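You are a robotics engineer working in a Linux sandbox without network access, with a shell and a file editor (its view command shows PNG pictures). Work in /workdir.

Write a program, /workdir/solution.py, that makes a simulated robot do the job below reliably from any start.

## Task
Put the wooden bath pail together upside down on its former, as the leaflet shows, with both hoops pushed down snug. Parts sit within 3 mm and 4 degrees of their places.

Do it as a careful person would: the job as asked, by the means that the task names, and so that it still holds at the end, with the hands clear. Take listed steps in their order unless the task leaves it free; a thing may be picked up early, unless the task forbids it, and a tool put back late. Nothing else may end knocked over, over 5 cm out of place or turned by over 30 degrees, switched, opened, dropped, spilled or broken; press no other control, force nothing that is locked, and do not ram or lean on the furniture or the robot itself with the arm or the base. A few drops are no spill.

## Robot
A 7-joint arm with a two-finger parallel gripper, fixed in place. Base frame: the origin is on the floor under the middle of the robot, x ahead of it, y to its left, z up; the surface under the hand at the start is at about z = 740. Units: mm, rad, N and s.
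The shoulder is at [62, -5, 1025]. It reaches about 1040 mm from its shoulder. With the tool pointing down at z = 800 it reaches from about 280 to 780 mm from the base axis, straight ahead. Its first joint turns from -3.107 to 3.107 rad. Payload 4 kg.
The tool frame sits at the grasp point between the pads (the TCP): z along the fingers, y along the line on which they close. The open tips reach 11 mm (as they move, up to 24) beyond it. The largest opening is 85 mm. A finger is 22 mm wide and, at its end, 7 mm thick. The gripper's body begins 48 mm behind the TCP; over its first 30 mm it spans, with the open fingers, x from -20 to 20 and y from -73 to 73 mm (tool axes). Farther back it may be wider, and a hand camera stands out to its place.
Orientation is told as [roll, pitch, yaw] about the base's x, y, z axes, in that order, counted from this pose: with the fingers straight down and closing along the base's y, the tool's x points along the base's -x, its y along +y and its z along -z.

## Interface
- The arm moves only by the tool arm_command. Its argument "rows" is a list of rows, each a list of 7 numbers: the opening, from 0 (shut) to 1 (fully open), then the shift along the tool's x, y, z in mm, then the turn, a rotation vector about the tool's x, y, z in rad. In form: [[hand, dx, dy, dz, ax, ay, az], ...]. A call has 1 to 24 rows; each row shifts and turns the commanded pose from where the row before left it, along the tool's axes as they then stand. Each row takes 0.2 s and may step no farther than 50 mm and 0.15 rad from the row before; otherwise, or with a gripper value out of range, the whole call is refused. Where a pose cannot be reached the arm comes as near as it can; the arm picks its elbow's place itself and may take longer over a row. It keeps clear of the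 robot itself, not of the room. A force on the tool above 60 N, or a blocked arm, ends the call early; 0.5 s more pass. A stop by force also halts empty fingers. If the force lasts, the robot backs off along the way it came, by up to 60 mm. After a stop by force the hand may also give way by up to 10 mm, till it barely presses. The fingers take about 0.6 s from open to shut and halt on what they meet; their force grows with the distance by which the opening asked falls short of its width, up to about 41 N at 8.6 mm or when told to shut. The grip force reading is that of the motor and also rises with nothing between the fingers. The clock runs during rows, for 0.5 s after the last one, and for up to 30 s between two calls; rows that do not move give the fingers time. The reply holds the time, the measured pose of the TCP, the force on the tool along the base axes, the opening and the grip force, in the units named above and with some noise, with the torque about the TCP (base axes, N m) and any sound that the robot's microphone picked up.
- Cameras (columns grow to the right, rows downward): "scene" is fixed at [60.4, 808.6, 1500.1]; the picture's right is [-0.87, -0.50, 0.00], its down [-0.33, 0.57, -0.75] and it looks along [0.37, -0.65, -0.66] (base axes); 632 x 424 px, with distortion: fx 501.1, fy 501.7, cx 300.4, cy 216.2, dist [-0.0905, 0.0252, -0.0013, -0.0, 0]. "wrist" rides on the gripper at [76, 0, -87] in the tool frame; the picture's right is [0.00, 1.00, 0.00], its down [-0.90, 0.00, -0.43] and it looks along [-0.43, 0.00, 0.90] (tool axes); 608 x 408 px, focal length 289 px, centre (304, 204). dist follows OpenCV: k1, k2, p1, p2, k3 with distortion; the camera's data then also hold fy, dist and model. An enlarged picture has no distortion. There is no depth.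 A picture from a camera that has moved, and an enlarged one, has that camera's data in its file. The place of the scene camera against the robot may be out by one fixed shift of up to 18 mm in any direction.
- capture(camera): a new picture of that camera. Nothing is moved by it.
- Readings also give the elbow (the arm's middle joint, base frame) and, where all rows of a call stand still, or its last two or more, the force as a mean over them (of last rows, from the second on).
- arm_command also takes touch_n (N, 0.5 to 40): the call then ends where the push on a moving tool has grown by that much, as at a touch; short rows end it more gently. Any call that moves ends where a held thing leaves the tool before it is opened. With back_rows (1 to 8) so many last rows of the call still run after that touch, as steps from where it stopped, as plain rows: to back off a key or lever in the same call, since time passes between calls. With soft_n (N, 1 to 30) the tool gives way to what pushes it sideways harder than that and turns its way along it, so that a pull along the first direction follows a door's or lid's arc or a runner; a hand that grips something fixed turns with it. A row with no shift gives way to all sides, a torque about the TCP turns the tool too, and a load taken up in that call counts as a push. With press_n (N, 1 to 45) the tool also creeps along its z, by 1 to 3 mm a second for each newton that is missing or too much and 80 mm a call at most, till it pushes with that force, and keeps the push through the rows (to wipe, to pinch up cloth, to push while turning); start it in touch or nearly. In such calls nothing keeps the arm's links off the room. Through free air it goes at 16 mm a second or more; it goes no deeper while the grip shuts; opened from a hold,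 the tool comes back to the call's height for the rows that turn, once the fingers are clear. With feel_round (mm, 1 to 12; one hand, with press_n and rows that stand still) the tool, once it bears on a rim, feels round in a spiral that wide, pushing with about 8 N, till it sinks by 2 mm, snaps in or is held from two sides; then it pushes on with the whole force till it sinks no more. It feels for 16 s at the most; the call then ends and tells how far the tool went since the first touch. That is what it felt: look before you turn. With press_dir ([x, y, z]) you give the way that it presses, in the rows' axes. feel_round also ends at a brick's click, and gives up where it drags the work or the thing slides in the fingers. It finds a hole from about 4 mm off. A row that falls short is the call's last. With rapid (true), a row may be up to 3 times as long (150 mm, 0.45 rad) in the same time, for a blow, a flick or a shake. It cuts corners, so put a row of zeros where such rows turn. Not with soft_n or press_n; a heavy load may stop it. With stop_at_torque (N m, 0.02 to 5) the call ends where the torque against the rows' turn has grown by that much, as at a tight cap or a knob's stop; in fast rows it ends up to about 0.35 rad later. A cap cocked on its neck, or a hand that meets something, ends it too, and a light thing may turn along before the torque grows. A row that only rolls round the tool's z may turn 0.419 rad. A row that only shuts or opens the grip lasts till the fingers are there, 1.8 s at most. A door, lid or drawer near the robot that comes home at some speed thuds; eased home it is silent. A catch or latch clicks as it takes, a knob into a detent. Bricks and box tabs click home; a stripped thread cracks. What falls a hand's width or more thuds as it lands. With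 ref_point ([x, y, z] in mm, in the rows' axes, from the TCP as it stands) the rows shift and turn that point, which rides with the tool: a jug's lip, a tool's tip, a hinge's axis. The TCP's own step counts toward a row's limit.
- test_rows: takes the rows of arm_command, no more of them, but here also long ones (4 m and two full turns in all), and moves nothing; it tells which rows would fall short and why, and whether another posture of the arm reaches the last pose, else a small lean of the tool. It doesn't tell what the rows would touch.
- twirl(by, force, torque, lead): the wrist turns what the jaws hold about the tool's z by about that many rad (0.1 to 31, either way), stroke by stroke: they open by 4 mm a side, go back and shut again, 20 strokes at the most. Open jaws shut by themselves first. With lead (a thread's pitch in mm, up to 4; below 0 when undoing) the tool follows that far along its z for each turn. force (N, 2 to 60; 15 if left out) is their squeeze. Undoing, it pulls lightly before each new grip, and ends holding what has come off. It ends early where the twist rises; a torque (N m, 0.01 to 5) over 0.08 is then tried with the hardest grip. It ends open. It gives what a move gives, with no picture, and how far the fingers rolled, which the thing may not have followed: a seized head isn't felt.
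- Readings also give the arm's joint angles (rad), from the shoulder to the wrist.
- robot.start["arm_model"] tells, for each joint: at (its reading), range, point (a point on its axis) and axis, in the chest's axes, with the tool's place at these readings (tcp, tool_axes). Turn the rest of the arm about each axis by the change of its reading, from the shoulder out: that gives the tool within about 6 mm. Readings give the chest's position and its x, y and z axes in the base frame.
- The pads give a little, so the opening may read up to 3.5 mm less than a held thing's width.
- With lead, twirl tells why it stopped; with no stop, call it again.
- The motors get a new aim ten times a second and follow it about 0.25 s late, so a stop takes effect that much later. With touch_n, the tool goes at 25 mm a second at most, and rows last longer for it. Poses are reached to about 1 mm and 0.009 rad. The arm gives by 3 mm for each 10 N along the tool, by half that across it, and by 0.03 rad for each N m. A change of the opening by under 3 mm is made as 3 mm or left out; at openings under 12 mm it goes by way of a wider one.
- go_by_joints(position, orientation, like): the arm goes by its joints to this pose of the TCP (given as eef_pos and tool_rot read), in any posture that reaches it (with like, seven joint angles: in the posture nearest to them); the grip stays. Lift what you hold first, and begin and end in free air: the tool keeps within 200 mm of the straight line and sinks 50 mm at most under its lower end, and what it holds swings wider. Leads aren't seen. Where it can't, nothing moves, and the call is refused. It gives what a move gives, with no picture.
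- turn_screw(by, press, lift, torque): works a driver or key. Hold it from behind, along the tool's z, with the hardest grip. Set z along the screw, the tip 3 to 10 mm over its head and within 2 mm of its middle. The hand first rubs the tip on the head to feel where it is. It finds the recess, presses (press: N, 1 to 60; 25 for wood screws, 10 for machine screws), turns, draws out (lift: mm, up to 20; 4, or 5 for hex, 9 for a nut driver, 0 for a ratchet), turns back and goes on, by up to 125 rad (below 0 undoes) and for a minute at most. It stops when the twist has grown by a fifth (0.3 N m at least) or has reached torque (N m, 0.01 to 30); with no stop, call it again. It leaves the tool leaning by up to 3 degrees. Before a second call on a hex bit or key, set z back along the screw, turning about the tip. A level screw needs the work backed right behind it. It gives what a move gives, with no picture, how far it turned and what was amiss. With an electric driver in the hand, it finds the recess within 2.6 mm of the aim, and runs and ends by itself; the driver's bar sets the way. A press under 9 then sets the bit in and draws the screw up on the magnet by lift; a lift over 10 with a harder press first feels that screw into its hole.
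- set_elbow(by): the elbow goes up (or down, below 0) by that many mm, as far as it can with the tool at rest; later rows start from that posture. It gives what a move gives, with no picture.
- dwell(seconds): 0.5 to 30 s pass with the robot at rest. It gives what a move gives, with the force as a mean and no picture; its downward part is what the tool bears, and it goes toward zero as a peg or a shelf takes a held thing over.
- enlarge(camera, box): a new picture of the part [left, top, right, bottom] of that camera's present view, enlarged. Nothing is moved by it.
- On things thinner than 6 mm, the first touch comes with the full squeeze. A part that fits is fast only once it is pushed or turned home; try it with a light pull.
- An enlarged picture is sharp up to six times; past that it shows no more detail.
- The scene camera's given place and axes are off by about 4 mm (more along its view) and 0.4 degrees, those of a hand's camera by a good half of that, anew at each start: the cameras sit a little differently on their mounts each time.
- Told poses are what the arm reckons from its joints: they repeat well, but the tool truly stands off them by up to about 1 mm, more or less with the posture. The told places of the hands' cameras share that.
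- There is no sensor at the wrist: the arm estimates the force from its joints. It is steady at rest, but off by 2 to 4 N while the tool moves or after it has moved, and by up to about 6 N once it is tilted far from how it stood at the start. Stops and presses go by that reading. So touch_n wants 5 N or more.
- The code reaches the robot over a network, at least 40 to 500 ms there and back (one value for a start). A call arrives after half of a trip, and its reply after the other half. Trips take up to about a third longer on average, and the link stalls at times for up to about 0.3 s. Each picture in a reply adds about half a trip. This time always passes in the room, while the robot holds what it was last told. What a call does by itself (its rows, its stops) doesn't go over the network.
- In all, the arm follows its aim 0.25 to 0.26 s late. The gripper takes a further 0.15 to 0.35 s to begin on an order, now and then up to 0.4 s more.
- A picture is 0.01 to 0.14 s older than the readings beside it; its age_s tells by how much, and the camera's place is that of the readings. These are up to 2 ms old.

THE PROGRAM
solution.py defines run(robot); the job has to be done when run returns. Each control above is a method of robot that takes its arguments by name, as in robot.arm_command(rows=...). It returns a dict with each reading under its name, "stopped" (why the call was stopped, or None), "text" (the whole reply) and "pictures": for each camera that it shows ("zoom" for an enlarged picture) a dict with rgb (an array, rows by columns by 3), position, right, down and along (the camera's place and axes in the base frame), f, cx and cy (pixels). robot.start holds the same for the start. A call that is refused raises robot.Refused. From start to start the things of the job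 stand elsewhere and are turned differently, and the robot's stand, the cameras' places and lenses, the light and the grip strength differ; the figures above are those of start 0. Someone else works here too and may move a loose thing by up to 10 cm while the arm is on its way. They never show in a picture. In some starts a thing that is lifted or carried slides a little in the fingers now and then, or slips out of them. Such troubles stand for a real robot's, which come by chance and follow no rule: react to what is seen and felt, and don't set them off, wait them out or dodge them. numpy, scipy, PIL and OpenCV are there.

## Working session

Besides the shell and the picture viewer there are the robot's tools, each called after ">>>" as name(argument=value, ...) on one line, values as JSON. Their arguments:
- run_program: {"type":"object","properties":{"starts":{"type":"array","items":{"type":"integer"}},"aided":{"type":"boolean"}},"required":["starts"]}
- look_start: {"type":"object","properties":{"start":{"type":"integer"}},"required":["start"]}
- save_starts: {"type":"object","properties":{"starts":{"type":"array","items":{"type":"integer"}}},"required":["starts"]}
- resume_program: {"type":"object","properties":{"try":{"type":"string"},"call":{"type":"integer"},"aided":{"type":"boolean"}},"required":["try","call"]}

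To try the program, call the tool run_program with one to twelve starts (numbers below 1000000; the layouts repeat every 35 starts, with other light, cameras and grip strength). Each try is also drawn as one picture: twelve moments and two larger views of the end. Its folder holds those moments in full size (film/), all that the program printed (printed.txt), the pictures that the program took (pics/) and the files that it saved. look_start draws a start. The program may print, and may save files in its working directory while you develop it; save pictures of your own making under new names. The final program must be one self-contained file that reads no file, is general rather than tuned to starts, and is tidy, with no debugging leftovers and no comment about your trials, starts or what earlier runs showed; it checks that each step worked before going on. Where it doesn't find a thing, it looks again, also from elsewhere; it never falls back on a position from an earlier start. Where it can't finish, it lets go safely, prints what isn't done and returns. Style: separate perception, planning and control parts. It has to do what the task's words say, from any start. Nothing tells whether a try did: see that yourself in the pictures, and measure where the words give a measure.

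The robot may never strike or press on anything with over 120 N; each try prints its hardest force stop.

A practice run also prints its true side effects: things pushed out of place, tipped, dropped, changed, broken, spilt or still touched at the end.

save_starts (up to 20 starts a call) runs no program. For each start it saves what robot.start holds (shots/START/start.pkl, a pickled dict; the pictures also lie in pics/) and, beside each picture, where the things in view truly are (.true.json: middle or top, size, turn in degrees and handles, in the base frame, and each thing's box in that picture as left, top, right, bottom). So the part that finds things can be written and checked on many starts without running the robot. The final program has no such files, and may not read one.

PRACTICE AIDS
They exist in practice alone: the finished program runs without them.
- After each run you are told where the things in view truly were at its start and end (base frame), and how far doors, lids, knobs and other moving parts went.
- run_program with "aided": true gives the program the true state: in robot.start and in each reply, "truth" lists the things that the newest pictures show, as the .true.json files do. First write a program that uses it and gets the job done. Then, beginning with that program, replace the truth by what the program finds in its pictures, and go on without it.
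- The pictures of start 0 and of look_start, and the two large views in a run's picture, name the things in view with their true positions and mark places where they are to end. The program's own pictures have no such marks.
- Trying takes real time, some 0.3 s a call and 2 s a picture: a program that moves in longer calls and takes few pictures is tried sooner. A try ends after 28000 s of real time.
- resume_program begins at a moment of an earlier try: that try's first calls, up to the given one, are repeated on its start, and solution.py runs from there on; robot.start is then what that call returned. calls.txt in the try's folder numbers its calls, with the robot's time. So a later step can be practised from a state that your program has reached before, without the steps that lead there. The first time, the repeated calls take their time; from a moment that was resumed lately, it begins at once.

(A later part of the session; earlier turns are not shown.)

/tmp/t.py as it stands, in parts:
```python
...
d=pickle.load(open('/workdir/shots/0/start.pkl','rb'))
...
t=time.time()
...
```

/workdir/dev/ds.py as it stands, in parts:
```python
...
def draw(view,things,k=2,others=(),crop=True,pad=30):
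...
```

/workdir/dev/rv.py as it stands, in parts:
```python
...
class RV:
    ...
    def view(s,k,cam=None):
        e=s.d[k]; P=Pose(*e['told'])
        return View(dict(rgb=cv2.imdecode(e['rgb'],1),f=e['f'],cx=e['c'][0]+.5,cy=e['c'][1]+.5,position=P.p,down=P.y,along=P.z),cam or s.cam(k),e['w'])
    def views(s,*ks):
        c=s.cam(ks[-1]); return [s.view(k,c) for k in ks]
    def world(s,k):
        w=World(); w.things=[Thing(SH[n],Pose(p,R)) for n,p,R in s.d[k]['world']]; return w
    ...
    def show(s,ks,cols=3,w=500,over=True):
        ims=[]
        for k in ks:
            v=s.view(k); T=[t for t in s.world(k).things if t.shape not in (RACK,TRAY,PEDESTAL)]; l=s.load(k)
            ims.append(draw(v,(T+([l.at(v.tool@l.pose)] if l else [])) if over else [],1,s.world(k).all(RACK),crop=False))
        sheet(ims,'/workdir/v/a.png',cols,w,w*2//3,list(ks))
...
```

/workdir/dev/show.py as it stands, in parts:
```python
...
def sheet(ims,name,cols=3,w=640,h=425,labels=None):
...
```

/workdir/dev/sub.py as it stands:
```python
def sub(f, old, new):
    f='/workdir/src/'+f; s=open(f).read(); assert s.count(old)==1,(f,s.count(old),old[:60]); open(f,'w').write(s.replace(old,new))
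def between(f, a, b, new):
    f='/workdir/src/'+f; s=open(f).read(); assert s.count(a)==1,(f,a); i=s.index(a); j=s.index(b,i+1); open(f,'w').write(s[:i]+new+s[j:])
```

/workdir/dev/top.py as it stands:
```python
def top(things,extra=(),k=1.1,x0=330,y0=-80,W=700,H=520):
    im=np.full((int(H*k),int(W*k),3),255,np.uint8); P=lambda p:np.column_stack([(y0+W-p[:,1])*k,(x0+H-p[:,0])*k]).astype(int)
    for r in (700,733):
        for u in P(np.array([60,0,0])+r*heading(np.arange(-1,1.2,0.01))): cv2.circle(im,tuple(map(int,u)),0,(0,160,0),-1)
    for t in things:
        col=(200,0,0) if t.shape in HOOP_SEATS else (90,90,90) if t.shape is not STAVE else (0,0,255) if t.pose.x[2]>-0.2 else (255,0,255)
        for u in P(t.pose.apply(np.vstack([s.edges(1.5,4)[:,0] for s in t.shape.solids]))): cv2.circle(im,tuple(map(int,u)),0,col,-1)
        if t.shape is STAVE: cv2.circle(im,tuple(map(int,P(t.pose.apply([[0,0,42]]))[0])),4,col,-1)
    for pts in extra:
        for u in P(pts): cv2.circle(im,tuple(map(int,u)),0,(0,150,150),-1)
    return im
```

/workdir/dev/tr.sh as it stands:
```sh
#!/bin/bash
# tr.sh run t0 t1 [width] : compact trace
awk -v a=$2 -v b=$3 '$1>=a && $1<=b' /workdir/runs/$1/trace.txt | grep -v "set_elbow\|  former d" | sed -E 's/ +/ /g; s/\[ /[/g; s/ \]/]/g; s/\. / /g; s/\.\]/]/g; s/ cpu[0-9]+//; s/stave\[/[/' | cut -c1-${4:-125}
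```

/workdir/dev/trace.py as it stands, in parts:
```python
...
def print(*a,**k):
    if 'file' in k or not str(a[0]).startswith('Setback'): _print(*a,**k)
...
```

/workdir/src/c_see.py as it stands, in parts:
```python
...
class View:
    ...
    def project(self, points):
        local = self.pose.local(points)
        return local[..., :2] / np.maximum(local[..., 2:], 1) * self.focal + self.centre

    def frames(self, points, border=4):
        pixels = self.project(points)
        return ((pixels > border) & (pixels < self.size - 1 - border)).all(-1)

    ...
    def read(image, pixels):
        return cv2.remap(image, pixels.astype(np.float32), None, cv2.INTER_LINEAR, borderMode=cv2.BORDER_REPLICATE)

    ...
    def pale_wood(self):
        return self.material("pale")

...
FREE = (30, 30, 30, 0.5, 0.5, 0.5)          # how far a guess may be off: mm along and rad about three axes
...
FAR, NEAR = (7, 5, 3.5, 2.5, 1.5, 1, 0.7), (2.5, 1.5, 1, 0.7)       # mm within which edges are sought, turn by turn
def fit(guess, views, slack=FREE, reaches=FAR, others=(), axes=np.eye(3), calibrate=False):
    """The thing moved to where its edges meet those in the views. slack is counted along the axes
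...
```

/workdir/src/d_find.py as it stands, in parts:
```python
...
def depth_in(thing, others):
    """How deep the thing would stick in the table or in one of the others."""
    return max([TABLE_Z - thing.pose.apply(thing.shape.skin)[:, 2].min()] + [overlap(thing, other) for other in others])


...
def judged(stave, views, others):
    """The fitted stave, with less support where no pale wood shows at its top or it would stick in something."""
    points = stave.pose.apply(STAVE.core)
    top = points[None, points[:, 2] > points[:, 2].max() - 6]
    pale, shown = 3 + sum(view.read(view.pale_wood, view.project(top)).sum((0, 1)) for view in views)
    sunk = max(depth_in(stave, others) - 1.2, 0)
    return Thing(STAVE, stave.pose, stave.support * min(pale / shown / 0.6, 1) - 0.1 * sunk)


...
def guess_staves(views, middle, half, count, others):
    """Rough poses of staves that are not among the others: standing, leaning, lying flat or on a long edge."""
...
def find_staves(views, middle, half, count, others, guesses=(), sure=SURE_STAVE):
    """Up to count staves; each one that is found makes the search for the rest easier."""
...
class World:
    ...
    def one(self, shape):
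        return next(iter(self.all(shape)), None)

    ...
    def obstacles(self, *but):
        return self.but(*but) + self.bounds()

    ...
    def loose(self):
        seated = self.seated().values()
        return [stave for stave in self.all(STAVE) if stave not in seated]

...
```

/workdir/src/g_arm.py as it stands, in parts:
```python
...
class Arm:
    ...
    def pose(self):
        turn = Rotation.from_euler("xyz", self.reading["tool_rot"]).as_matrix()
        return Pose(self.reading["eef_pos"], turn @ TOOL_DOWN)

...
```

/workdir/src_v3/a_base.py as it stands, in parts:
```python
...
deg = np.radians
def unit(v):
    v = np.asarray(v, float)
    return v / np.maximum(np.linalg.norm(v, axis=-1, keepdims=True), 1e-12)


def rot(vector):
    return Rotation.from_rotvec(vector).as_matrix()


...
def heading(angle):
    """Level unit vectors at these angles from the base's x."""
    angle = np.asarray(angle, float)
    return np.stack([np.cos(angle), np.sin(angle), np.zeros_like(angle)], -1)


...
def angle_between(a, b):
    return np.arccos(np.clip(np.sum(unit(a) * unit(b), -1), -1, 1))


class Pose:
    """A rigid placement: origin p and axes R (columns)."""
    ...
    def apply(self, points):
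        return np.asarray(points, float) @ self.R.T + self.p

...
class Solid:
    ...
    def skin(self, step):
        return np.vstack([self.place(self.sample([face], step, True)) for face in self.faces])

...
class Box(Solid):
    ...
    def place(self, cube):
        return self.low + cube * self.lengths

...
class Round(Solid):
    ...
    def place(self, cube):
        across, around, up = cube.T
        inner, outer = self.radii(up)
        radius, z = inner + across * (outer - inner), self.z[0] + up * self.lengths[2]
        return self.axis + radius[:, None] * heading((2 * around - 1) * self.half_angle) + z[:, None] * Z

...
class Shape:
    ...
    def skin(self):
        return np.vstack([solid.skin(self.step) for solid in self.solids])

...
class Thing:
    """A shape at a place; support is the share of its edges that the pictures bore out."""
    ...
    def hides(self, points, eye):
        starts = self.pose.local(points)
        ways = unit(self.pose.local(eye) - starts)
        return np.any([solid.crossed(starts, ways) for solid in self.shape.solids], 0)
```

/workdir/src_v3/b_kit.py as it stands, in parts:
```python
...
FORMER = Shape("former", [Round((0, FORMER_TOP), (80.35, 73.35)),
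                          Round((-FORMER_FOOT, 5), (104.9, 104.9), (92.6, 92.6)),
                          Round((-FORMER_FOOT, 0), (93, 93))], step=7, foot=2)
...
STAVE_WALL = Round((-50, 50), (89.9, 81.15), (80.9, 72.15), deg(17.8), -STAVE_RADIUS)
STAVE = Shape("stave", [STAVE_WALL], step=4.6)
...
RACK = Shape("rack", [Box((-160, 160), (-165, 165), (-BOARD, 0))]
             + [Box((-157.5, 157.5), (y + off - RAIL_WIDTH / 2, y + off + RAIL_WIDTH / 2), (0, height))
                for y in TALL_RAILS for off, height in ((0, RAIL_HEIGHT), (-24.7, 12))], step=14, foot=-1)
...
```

View /workdir/v/a.png

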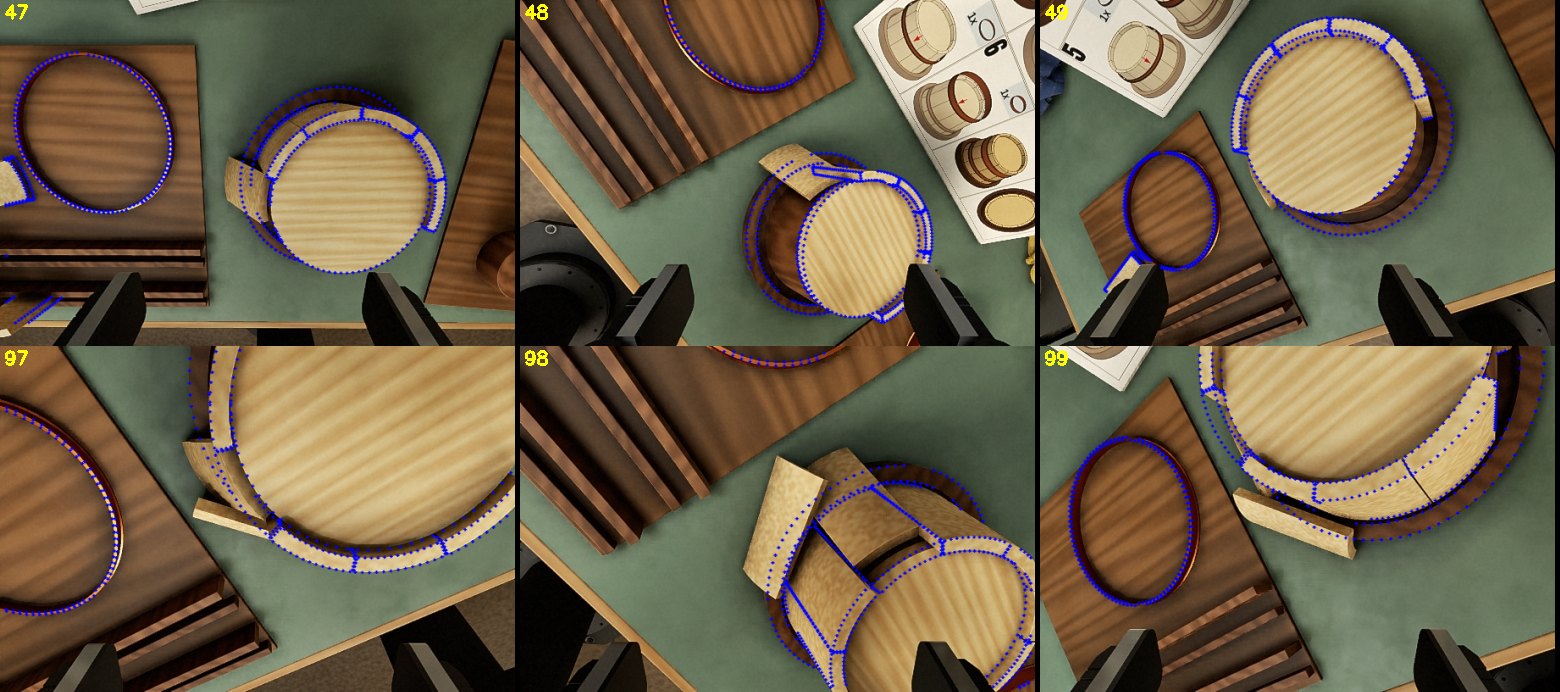

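```bash
cd /workdir && dev/tr.sh 023_start17 392 560 140 | grep -v "put rack\|confirm\|holding\|take\|== move\|== set" | head -40; python - <<'EOF'
exec(open('/workdir/dev/rv.py').read().split("if __name__")[0])
r=RV('023_start17')
for k in (47,48,57,58,59,60,61,62,97,98): print(k,[(x['centre'],x['tilt'],x['yaw']) for x in r.d[k]['truth'] if 'stave' in x['name'] and x['tilt']>2 and x['centre'][1]<200])
r=RV('023_start29')
print([(x['name'],x['centre'],x['tilt'],x['yaw']) for k in (9,10) for x in r.d[k]['truth'] if x['tilt']>2]); 
for k in (13,30,152): print(k,[(t.pose.p,round(np.degrees(angle_between(t.pose.z,Z)))) for t in r.world(k).loose() if t.pose.z[2]<.9])
r.show([9,10,11,12,163,164],3,520)
EOF
```

```text
392 inhand [570.3 84.8 935.6] t1.8 s0.77 r87.0 y90 |e[0.3 -0.2 -0.4] t2 y90 d [-0.9 0.1 0.7] [-0.3 -0.1 -0.5]
398 ease True [-0.1 -0.8 -0.9] F [0.8 0.3 1.3]
400 ease True [-0.1 0 -0.2] F [1 1.2 -0.5]
401 ease True [0.2 0 0.4] F [0.1 0.6 0.9]
401 put [570.4 76.8 808] t1.3 s0.77 r78.9 y90 |e[-0.6 -19.2 21] t20 y86
406 put [571.4 76.1 808] t1.1 s0.55 r78.2 y91 |e[0.4 -17.9 20] t19 y90
414 ease True [0.1 0.2 0.2] F [1.6 -0.5 -0.1]
423 inhand [519.5 69.4 935.2] t0.9 s0.82 r87.5 y126 |e[0.5 0.4 -0.8] t1 y126 d [0.1 0 0.1] [-0.2 0.1 -0]
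430 ease True [0.5 -0.5 -0.4] F [1.7 -0.9 -0.7]
431 ease True [0.3 -0.2 -0.6] F [0.3 -0.2 -0.6]
432 ease True [0.2 -0.2 -0.4] F [0.6 -0.3 0.2]
432 put [523.5 61.5 808] t0.8 s0.82 r79.0 y126 |e[4.5 -34.5 44] t89 y127
437 put [523.8 61.1 808] t0.6 s0.92 r78.5 y127 |e[0.8 0.1 -0] t0 y127
446 ease True [-0.3 -0.2 -0.7] F [0 -1.4 0.1]
455 inhand [485.7 24.7 934.2] t0.6 s0.81 r88.5 y162 |e[-0.3 0.7 0.2] t1 y162 d [-0.1 0 0.1] [-0.2 0.1 -0]
462 ease True [0 0.1 -0.5] F [1.8 -1.4 -0.3]
463 ease True [0.1 -0.1 -0.6] F [1.2 -1.4 -0.9]
464 ease True [-0 -0.1 -0.3] F [1.5 -2 0.4]
464 put [494.4 21.8 808] t0.6 s0.81 r79.4 y162 |e[-28.6 -39.2 0] t0 y127
469 put [495.6 22.4 808] t0.4 s0.93 r78.4 y162 |e[0.6 0.4 -0] t0 y162
469 == review call 238 pic 66
481 put [561.9 416.4 751.9] t95.1 s0.75 y-67 hollow |e[-0.1 0.4 -0.1] t95 y-76
498 ease True [-0.4 0.4 0.6] F [1.8 -1 -0.2]
510 inhand [445 435.3 886.2] t2.3 s0.87 y3 |e[1 0.3 0.2] t3 y4 d [0.3 0.9 2.3] [3.1 -0.1 -1.8]
514 inhand [502.2 415.7 886.9] t2.0 s0.88 y0 |e[0.2 -0.3 -0.1] t2 y1 d [-0.2 -0.2 0] [0.1 0.1 -0.2]
521 ease True [-0.5 0.5 0.1] F [1.6 -3.1 -2]
522 ease True [-0 0.2 -0.3] F [1 -3 -1.9]
523 ease True [-0.2 -0.1 -0.5] F [1.9 -2 -0.9]
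523 put [497.8 415.1 796.4] t1.9 s0.88 y-0 |e[-4.2 -0.9 -90.6] t2 y1
528 == review call 263 pic 72
541 put [496.1 415.6 795.9] t0.1 s0.79 y0 |e[0.1 -0.4 -0.1] t0 y0
549 ease True [-0.5 0.2 -0.2] F [-0.2 -1.2 -0.3]
47 [([571.0, 96.0, 787.0], 20, 86.0)]
48 [([571.0, 96.0, 787.0], 20, 86.0)]
57 [([519.0, 96.0, 764.0], 89, 127.0), ([571.0, 94.0, 788.0], 19, 90.0)]
58 [([519.0, 96.0, 764.0], 89, 127.0), ([571.0, 94.0, 788.0], 19, 90.0)]
59 [([519.0, 96.0, 764.0], 89, 127.0), ([571.0, 94.0, 788.0], 19, 90.0)]
60 [([519.0, 96.0, 764.0], 89, 127.0), ([571.0, 94.0, 788.0], 19, 90.0)]
61 [([519.0, 96.0, 764.0], 89, 127.0), ([571.0, 94.0, 788.0], 19, 90.0)]
62 [([519.0, 96.0, 764.0], 89, 127.0), ([571.0, 94.0, 788.0], 19, 90.0)]
97 [([519.0, 97.0, 764.0], 89, 126.0), ([571.0, 94.0, 788.0], 19, 90.0)]
98 [([519.0, 97.0, 764.0], 89, 126.0), ([571.0, 94.0, 788.0], 19, 90.0)]
[('pail stave', [524.0, 613.0, 752.0], 95, -79.0), ('pail stave', [611.0, 410.0, 762.0], 95, 35.0), ('pail stave', [527.0, 525.0, 757.0], 89, 62.0), ('pail stave', [513.0, 345.0, 752.0], 95, 85.0), ('pail stave', [524.0, 613.0, 752.0], 95, -79.0), ('pail stave', [611.0, 410.0, 762.0], 95, 35.0), ('pail stave', [527.0, 525.0, 757.0], 89, 62.0), ('pail stave', [513.0, 345.0, 752.0], 95, 85.0)]
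13 [(array([611.36, 410.62, 762.86]), 95), (array([513.23, 345.22, 752.88]), 95), (array([527.16, 525.17, 757.47]), 90), (array([523.73, 612.54, 753.49]), 95)]
30 [(array([611.36, 410.62, 762.86]), 95), (array([513.23, 345.22, 752.88]), 95), (array([527.16, 525.17, 757.47]), 90), (array([523.73, 612.54, 753.49]), 95)]
152 [(array([632.91, 267.08, 757.2 ]), 87)]
```

View /workdir/v/a.png

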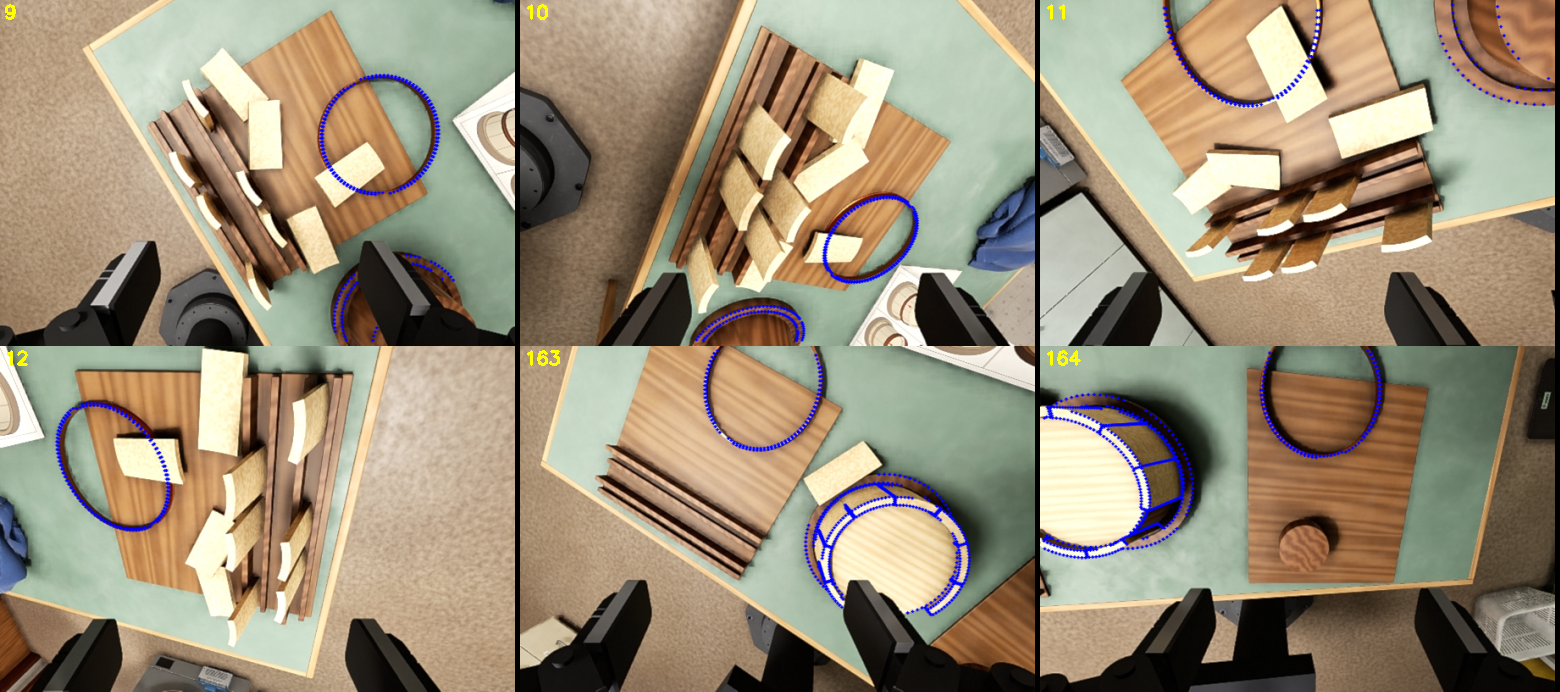

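```bash
cd /workdir && grep -n "632\.\|633\." runs/023_start29/trace.txt | head -3 | cut -c1-150; dev/tr.sh 023_start29 262 470 140 | grep -v "put rack\|holding\|== move\|== set\|ease True .* F \[[-0-9. ]* -\?[0-3]\(\.[0-9]\)\?\]" | head -60
```

```text
216:539   found stave[632.9 267.1 757.2] t86.9 s0.77 y73 up |e[0.9 0.1 0.2] t87 y73
394:1053   found stave[633.  266.7 757.9] t87.3 s0.84 y72 up |e[ 0.  -0.3  0.9] t87 y73
408:1069   found stave[632.8 266.9 758.4] t86.9 s0.71 y73 up |e[-0.2 -0.1  1.4] t87 y73
270 inhand [655.6 190.7 935.1] t0.7 s0.63 r88.5 y17 |e[0.6 0.7 -0.9] t1 y17 d [-0.4 -0.1 -0] [0.1 -0.2 -0]
278 put [646.9 188.8 808] t0.9 s0.63 r79.4 y17 |e[1.9 48.8 -0] t0 y-19
282 put [646.2 187.7 808] t0.6 s0.87 r78.5 y17 |e[0.2 0.7 -0] t0 y17
286 confirm [404.5 535 795.8] t0.2 s0.71 y-179 |e[-0.5 0 -0.2] t0 y-179 d [-0.7 0.8 -0]
286 take open30 w9.3 cost0.1 z [-9 -1 -100] at [-4.3 0 64.4]
301 inhand [625.5 236.6 935.7] t1.1 s0.82 r89.5 y52 |e[1.5 0.6 -0.3] t1 y53 d [-0.7 0.6 0.5] [0.1 -0.4 0.6]
309 put [619.6 228.5 808] t0.6 s0.82 r79.6 y53 |e[-26.4 41.5 -0] t0 y17
313 put [618.7 228.3 808] t0.2 s0.91 r79.0 y52 |e[0.7 0.3 -0] t0 y53
317 confirm [463.9 598.6 795.8] t0.2 s0.65 y-179 |e[-0.1 -0.4 -0.2] t0 y-179 d [-0.3 0.1 -0]
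317 take open30 w9.3 cost3.7 z [-8 31 -95] at [-4.2 4.6 66.2]
329 inhand [575.8 252 939.1] t3.0 s0.71 r86.9 y88 |e[4.8 1 2.1] t3 y87 d [4.6 0.1 -0.9] [-0 2.8 0.7]
336 put [572.6 245.2 808] t0.4 s0.71 r79.8 y89 |e[-45.4 17.2 -0] t0 y53
341 put [571.3 244.4 808] t0.4 s0.91 r79.0 y89 |e[3.3 -0.6 -3] t4 y89
341 == review call 195 pic 55
354 put [611.5 410.7 762.2] t95.4 s0.93 y32 up |e[0.5 0.7 0.2] t95 y35
362 confirm [611.6 410.8 762] t94.6 s0.93 y38 up |e[0.6 0.8 0] t95 y35 d [0.1 0.1 -0.2]
362 take open64 w53.2 cost2.4 z [-1 -0 -100] at [14.1 0.5 -18.9]
375 inhand [524.3 -183.2 826.4] t85.6 s0.86 y-150 up |e[0.3 -0.2 -0.6] t85 y-149 d [-0.2 0.4 2.3] [0.1 -0.4 0.4]
381 put [523.2 -181.8 756.4] t84.9 s0.86 y-149 up |e[-0.8 1.2 -70.6] t85 y-149
385 == review call 214 pic 60
397 put [523.3 -181.9 752.7] t85.2 s0.90 y-157 up |e[0.3 0.1 0.7] t85 y-150
402 confirm [523.3 -181.2 752.6] t84.7 s0.90 y-154 up |e[0.3 0.8 0.6] t85 y-150 d [0 0.6 -0.2]
402 take open63 w52.0 cost0.4 z [-35 -21 -91] at [16.3 0 14.1]
417 inhand [401.1 469.8 886.6] t1.7 s0.82 y-179 |e[0.1 -0.2 -1.4] t2 y-179 d [0.6 0.4 1.4] [0.5 -0.4 0.2]
425 put [405.6 470.9 796.3] t1.9 s0.82 y-179 |e[4.6 0.9 -91.7] t2 y-179
429 == review call 236 pic 65
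440 put [406.3 471 796.3] t0.4 s0.71 y-179 |e[0.3 0 0.3] t0 y-179
444 confirm [406.5 470.9 796.3] t0.2 s0.71 y-179 |e[0.5 -0.1 0.3] t0 y-179 d [0.2 -0.1 -0]
444 take open30 w9.3 cost0.1 z [-8 -0 -100] at [-4.3 0 64.4]
454 inhand [521.6 238.4 934.9] t0.6 s0.75 r87.9 y125 |e[0.6 0.4 -1.1] t1 y125 d [0.2 0.1 1.4] [0.2 0.1 -0.3]
462 ease True [-1.7 5.3 2.4] F [-2.1 5.6 4.1]
462 SETBACK the stave has not gone down into the groove
462 == recover call 256 pic 71
464 == review call 257 pic 71
```

```bash
cd /workdir && cat > dev/c3.py <<'EOF'
exec(open('/workdir/dev/rv.py').read().split("if __name__")[0])
import re
names=['023_start17','023_start29','023_start5','023_start15','023_start18','023_start22','023_start13','023_start7']
ims=[]
for n in names:
    r=RV(n); L=open(r.dir+'/trace.txt').read(); ks=[int(m) for m in re.findall(r'== review call \d+ pic (\d+)',L)][:4]
    im=np.full((300,380,3),255,np.uint8); pts={'stave':[],'wood':[],'table':[]}
    for k in ks:
        w=r.world(k+4)
        for v in r.views(k,k+1,k+2):
            c=cv2.GaussianBlur(v.colour,(0,0),0.8)+3
            for t in w.things+[None]:
                if t is None: P=w.one(FORMER).pose.p+125*heading(np.arange(0,6.3,0.05))-18*Z; key='table'
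                elif t.shape is STAVE: P=t.pose.apply(STAVE_WALL.place(np.array(list(product([0,1],[.2,.4,.6,.8],np.arange(.1,.91,.1)))))); key='stave'
                elif t.shape in (FORMER,RACK): P=t.pose.apply(t.shape.skin[::7]); P=P[P[:,2]>744]; key='wood'
                else: continue
                P=P[v.frames(P)]
                for o in (v.fingers,*w.things):
                    if len(P): P=P[~o.hides(P,v.pose.p)]
                if len(P): pts[key].append(v.read(c,v.project(P)[None])[0])
    for key,col in (('wood',(200,0,0)),('table',(0,160,0)),('stave',(0,0,255))):
        C=np.vstack(pts[key])
        for R,G,B in C[np.random.default_rng(0).permutation(len(C))[:1200]]: cv2.circle(im,(int(90+np.log(R/G)*350),int(290-G*1.1)),0,col,-1)
    for x in (0,.2,.4,.6): cv2.line(im,(int(90+x*350),290),(int(90+x*350),300),(0,0,0))
    ims.append(im)
sheet(ims,'/workdir/v/a.png',4,380,300,names)
EOF
python dev/c3.py
```

```text
(no output)
```

View /workdir/v/a.png

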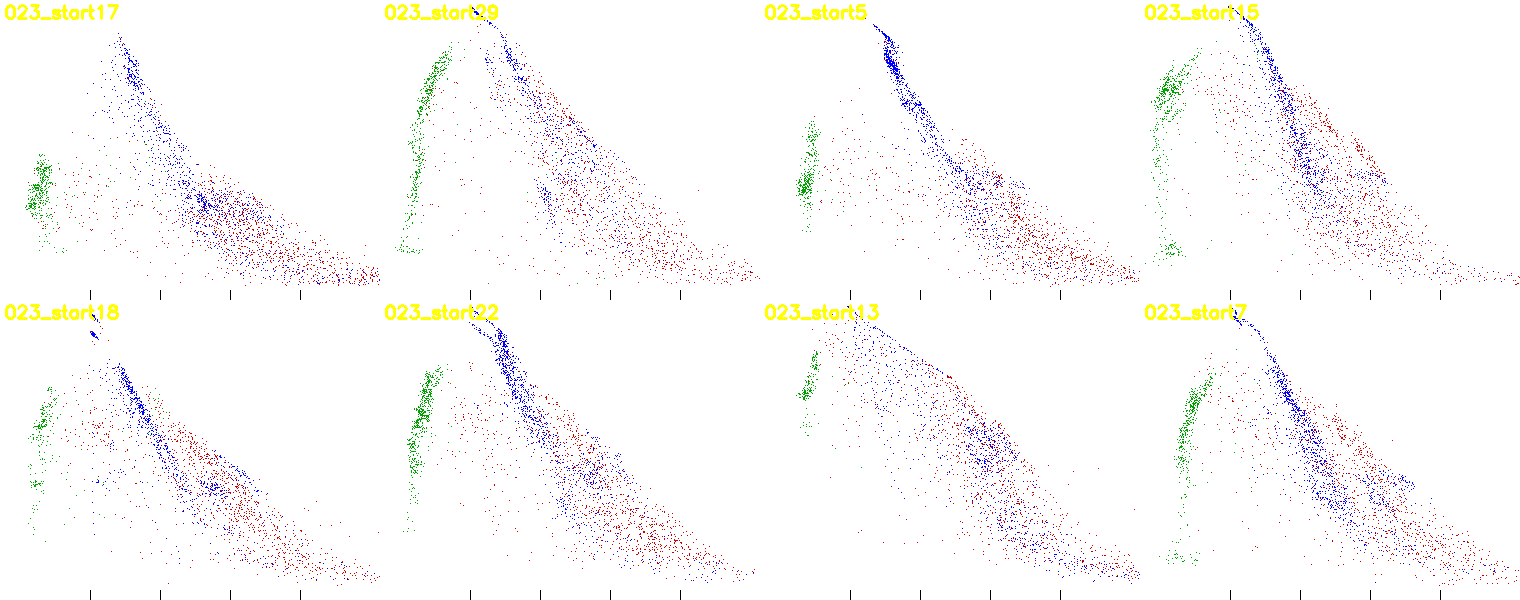

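```bash
cd /workdir && cat > /tmp/a.py <<'EOF'
exec(open('/workdir/dev/rv.py').read().split("if __name__")[0])
r=RV('023_start17'); vs=r.views(47,48,49); w=r.world(50); O=w.obstacles(); T=np.array([571,96,787.])
G=guess_staves(vs,(571,83),130,1,O)
print(len(G),[(round(np.linalg.norm(g.pose.p-T)),round(g.support,2),round(np.degrees(angle_between(g.pose.z,Z)))) for g in G if np.linalg.norm(g.pose.p-T)<40])
g=Thing(STAVE,Pose(T,rot(Z*deg(86))@rot(Y*deg(-20)))); f=fit(g,vs,FREE,FAR,O); print(f.pose.p,f.support,judged(f,vs,O).support,depth_in(f,O))
ims=[draw(v,[f],3,O,True,50) for v in vs]+[np.dstack([(255*v.pale_wood[...,0]).astype(np.uint8)]*3) for v in vs]
sheet(ims,'/workdir/v/a.png',3,450,330)
EOF
python /tmp/a.py
```

```text
42 [(6, 0.15, 48), (6, 0.15, 142), (6, 0.15, 38), (6, 0.15, 132), (34, 0.15, 84), (34, 0.15, 106), (34, 0.15, 74), (34, 0.15, 96), (32, 0.14, 72), (32, 0.14, 118), (32, 0.14, 62), (32, 0.14, 108), (21, 0.13, 90), (21, 0.13, 90), (21, 0.13, 90), (21, 0.13, 90), (34, 0.12, 90), (34, 0.12, 90), (34, 0.12, 90), (34, 0.12, 90), (24, 0.11, 90), (24, 0.11, 90), (24, 0.11, 90), (24, 0.11, 90)]
[570.97  96.06 787.75] 0.6549511885249664 0.26087156 0.9992658171206159
```

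View /workdir/v/a.png

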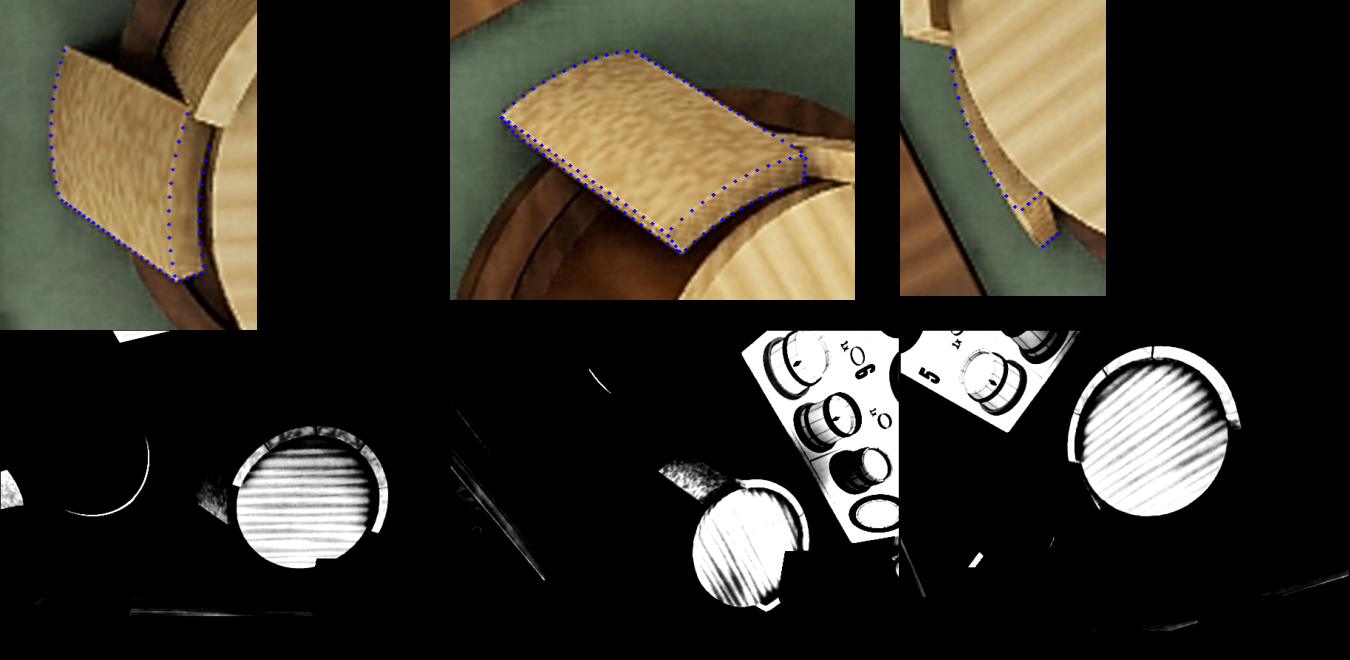

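```bash
cd /workdir && cat > dev/c4.py <<'EOF'
exec(open('/workdir/dev/rv.py').read().split("if __name__")[0])
import re
def samples(r):
    L=open(r.dir+'/trace.txt').read(); ks=[int(m) for m in re.findall(r'== review call \d+ pic (\d+)',L)][:4]
    pts={'stave':[],'wood':[],'table':[]}
    for k in ks:
        if k+4>=len(r.d): continue
        w=r.world(k+4)
        for v in r.views(k,k+1,k+2):
            c=cv2.GaussianBlur(v.colour,(0,0),0.8)
            for t in w.things+[None]:
                N=None
                if t is None: P=w.one(FORMER).pose.p+125*heading(np.arange(0,6.3,0.05))-18*Z; key='table'
                elif t.shape is STAVE:
                    U=np.array(list(product([0,1],[.25,.4,.6,.75],np.arange(.15,.86,.1)))); P=t.pose.apply(STAVE_WALL.place(U)); key='stave'; N=(2*U[:,:1]-1)*t.pose.x
                elif t.shape is RACK: P=t.pose.apply(list(product(np.arange(-140,141,40),np.arange(-150,151,11),[0]))); key='wood'
                elif t.shape is FORMER: P=t.pose.apply(np.vstack([r_*heading(np.arange(0,6.3,.2))+z*Z for r_,z in ((98,5),(78.6,20),(76,50))])); key='wood'
                else: continue
                ok=v.frames(P)
                if N is not None: ok&=np.sum(unit(v.pose.p-P)*N,1)>0.3
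                P=P[ok]
                for o in (v.fingers,*w.things):
                    if len(P): P=P[~o.hides(P,v.pose.p)]
                if len(P): pts[key].append(v.read(c,v.project(P)[None])[0])
    return {k:np.vstack(v) for k,v in pts.items()}
D={}
for d in sorted(glob.glob('/workdir/runs/02[23]_*')+glob.glob('/workdir/runs/021_start[0369]')+glob.glob('/workdir/runs/021_start10'),key=lambda d:int(d.split('start')[1])):
    s=int(d.split('start')[1])
    if s not in D: D[s]=samples(RV(d.split('/')[-1]))
pickle.dump(D,open('/workdir/dev/colours.pkl','wb'))
ims=[]
for s,pts in D.items():
    im=np.full((280,260,3),255,np.uint8)
    for key,col in (('wood',(200,0,0)),('table',(0,160,0)),('stave',(0,0,255))):
        C=pts[key]; C=C[np.random.default_rng(0).permutation(len(C))[:900]]; H=cv2.cvtColor(C[None]/255,cv2.COLOR_RGB2HSV)[0,:,0]
        for h,G in zip(H,C[:,1]): cv2.circle(im,(int(min(h,64)*4),int(270-G)),0,col,-1)
    for x in (20,30,40,50): cv2.line(im,(x*4,270),(x*4,280),(0,0,0))
    cv2.line(im,(33*4,0),(33*4,280),(200,200,200))
    ims.append(im)
sheet(ims,'/workdir/v/a.png',6,260,280,list(D))
EOF
python dev/c4.py
```

```text
(no output)
```

View /workdir/v/a.png

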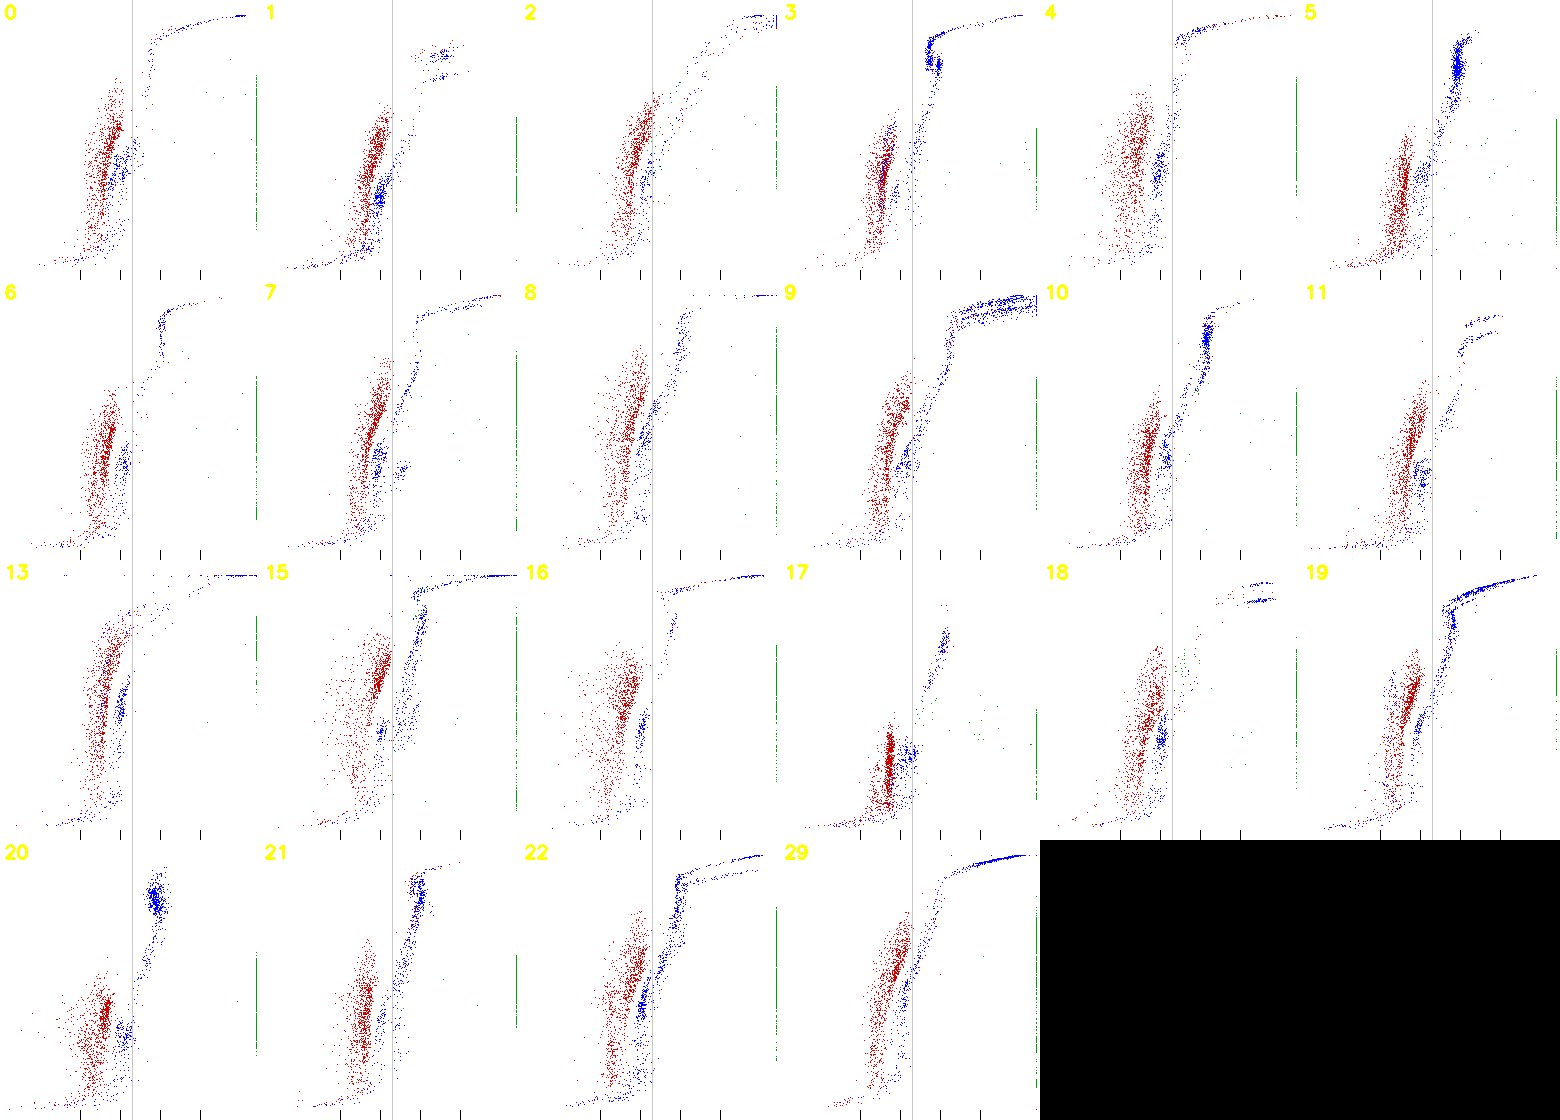

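```bash
cd /workdir && cat > /tmp/e.py <<'EOF'
exec(open('/workdir/dev/sub.py').read())
between('c_see.py','''        red, green, _ = np.moveaxis''','''    def material''','''        red, green, blue = np.moveaxis(cv2.GaussianBlur(self.colour, (0, 0), 0.8) + 3, 2, 0)
        warmth = np.log(red / green)
        if material != "pale":
            return np.interp(warmth, (0.45, 0.85) if material == "copper" else (0.08, 0.22), (0, 1)).astype(np.float32)
        hue = 60 * (green - blue + 1) / (np.maximum(red - blue, 0) + 1)     # both woods look yellower when brighter
        likeness = (np.interp(hue - 0.04 * green, (25, 28), (0, 1)) * np.interp(warmth, (-0.08, -0.02), (0, 1))
                    * np.interp(green, (40, 70), (0, 1)))
        return cv2.morphologyEx(likeness.astype(np.float32), cv2.MORPH_OPEN, np.ones((3, 3), np.uint8))

''')
EOF
python /tmp/e.py; cat > /tmp/a.py <<'EOF'
exec(open('/workdir/dev/rv.py').read().split("if __name__")[0])
ims=[]
for n,k in (('023_start17',47),('023_start17',48),('023_start29',10),('022_start2',9),('023_start13',10),('022_start4',0)):
    v=RV(n).view(k); ims+=[v.colour.astype(np.uint8),np.dstack([(255*v.pale_wood[...,0]).astype(np.uint8)]*3)]
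sheet(ims,'/workdir/v/a.png',4,390,262)
r=RV('023_start17'); vs=r.views(47,48,49); w=r.world(50); O=w.obstacles(); T=np.array([571,96,787.])
print([(f.pose.p,f.support) for f in find_staves(vs,(571,83),130,1,O)])
EOF
python /tmp/a.py
```

```text
[(array([570.97,  96.08, 787.72]), 0.6509009072259082)]
```

View /workdir/v/a.png

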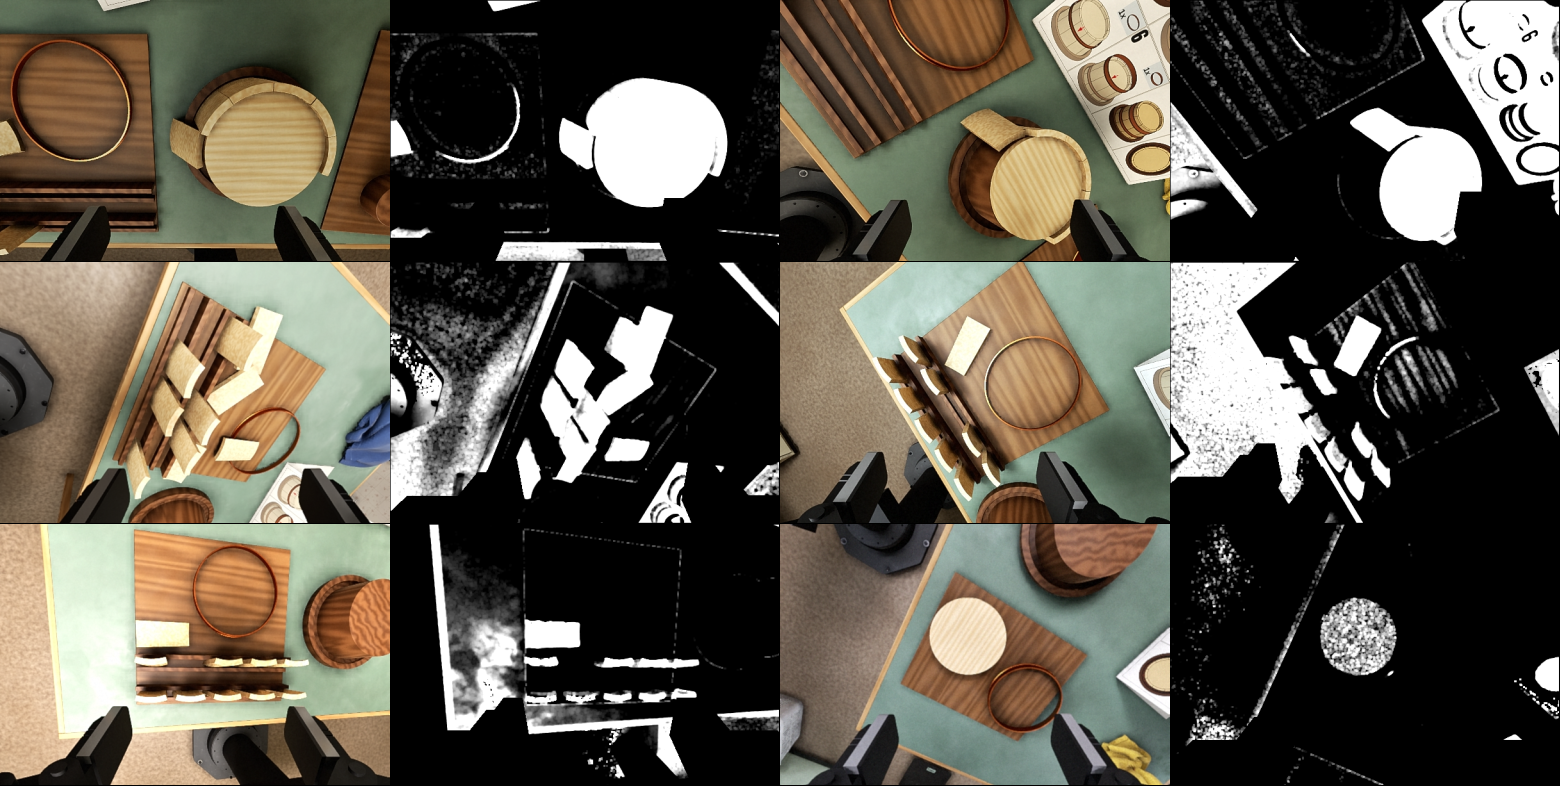

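```bash
cd /workdir && cat > /tmp/e.py <<'EOF'
exec(open('/workdir/dev/sub.py').read())
between('c_see.py','''        likeness = (np.interp(hue''','''    def material''','''        shaded = np.interp(hue - 0.04 * green, (25, 28), (0, 0.6)) * np.interp(green, (40, 70), (0, 1))
        lit = np.interp(warmth, (0.16, 0.26), (1, 0)) * np.interp(green, (125, 180), (0, 1))
        likeness = np.maximum(lit, shaded) * np.interp(warmth, (-0.08, -0.02), (0, 1))
        return cv2.morphologyEx(likeness.astype(np.float32), cv2.MORPH_OPEN, np.ones((3, 3), np.uint8))

''')
sub('d_find.py','pale / shown / 0.6','pale / shown / 0.55')
EOF
python /tmp/e.py; python /tmp/a.py; (timeout 570 python dev/p3.py 0 "022_*,023_*" > /tmp/o0 2>&1 & timeout 570 python dev/p3.py 1 "022_*,023_*" > /tmp/o1 2>&1; wait); cat /tmp/o0 /tmp/o1 | grep -v "rack moved"
```

```text
[(array([570.97,  96.08, 787.72]), 0.6509009072259082)]
022_start19 50 BAD t90 z770 e99.0 dt0 s0.00
022_start19 83 BAD t90 z770 e99.0 dt0 s0.00
022_start19 259 BAD t90 z770 e161.4 dt5 s0.78
023_start15 88 low0.59
023_start29 91 low0.60
44 3 9.18714757454701 15.477594137191772
022_start19 272 BAD t90 z770 e97.2 dt-28 s0.79
022_start20 81 low0.57
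45 1 8.725231998845151 12.075934410095215
```

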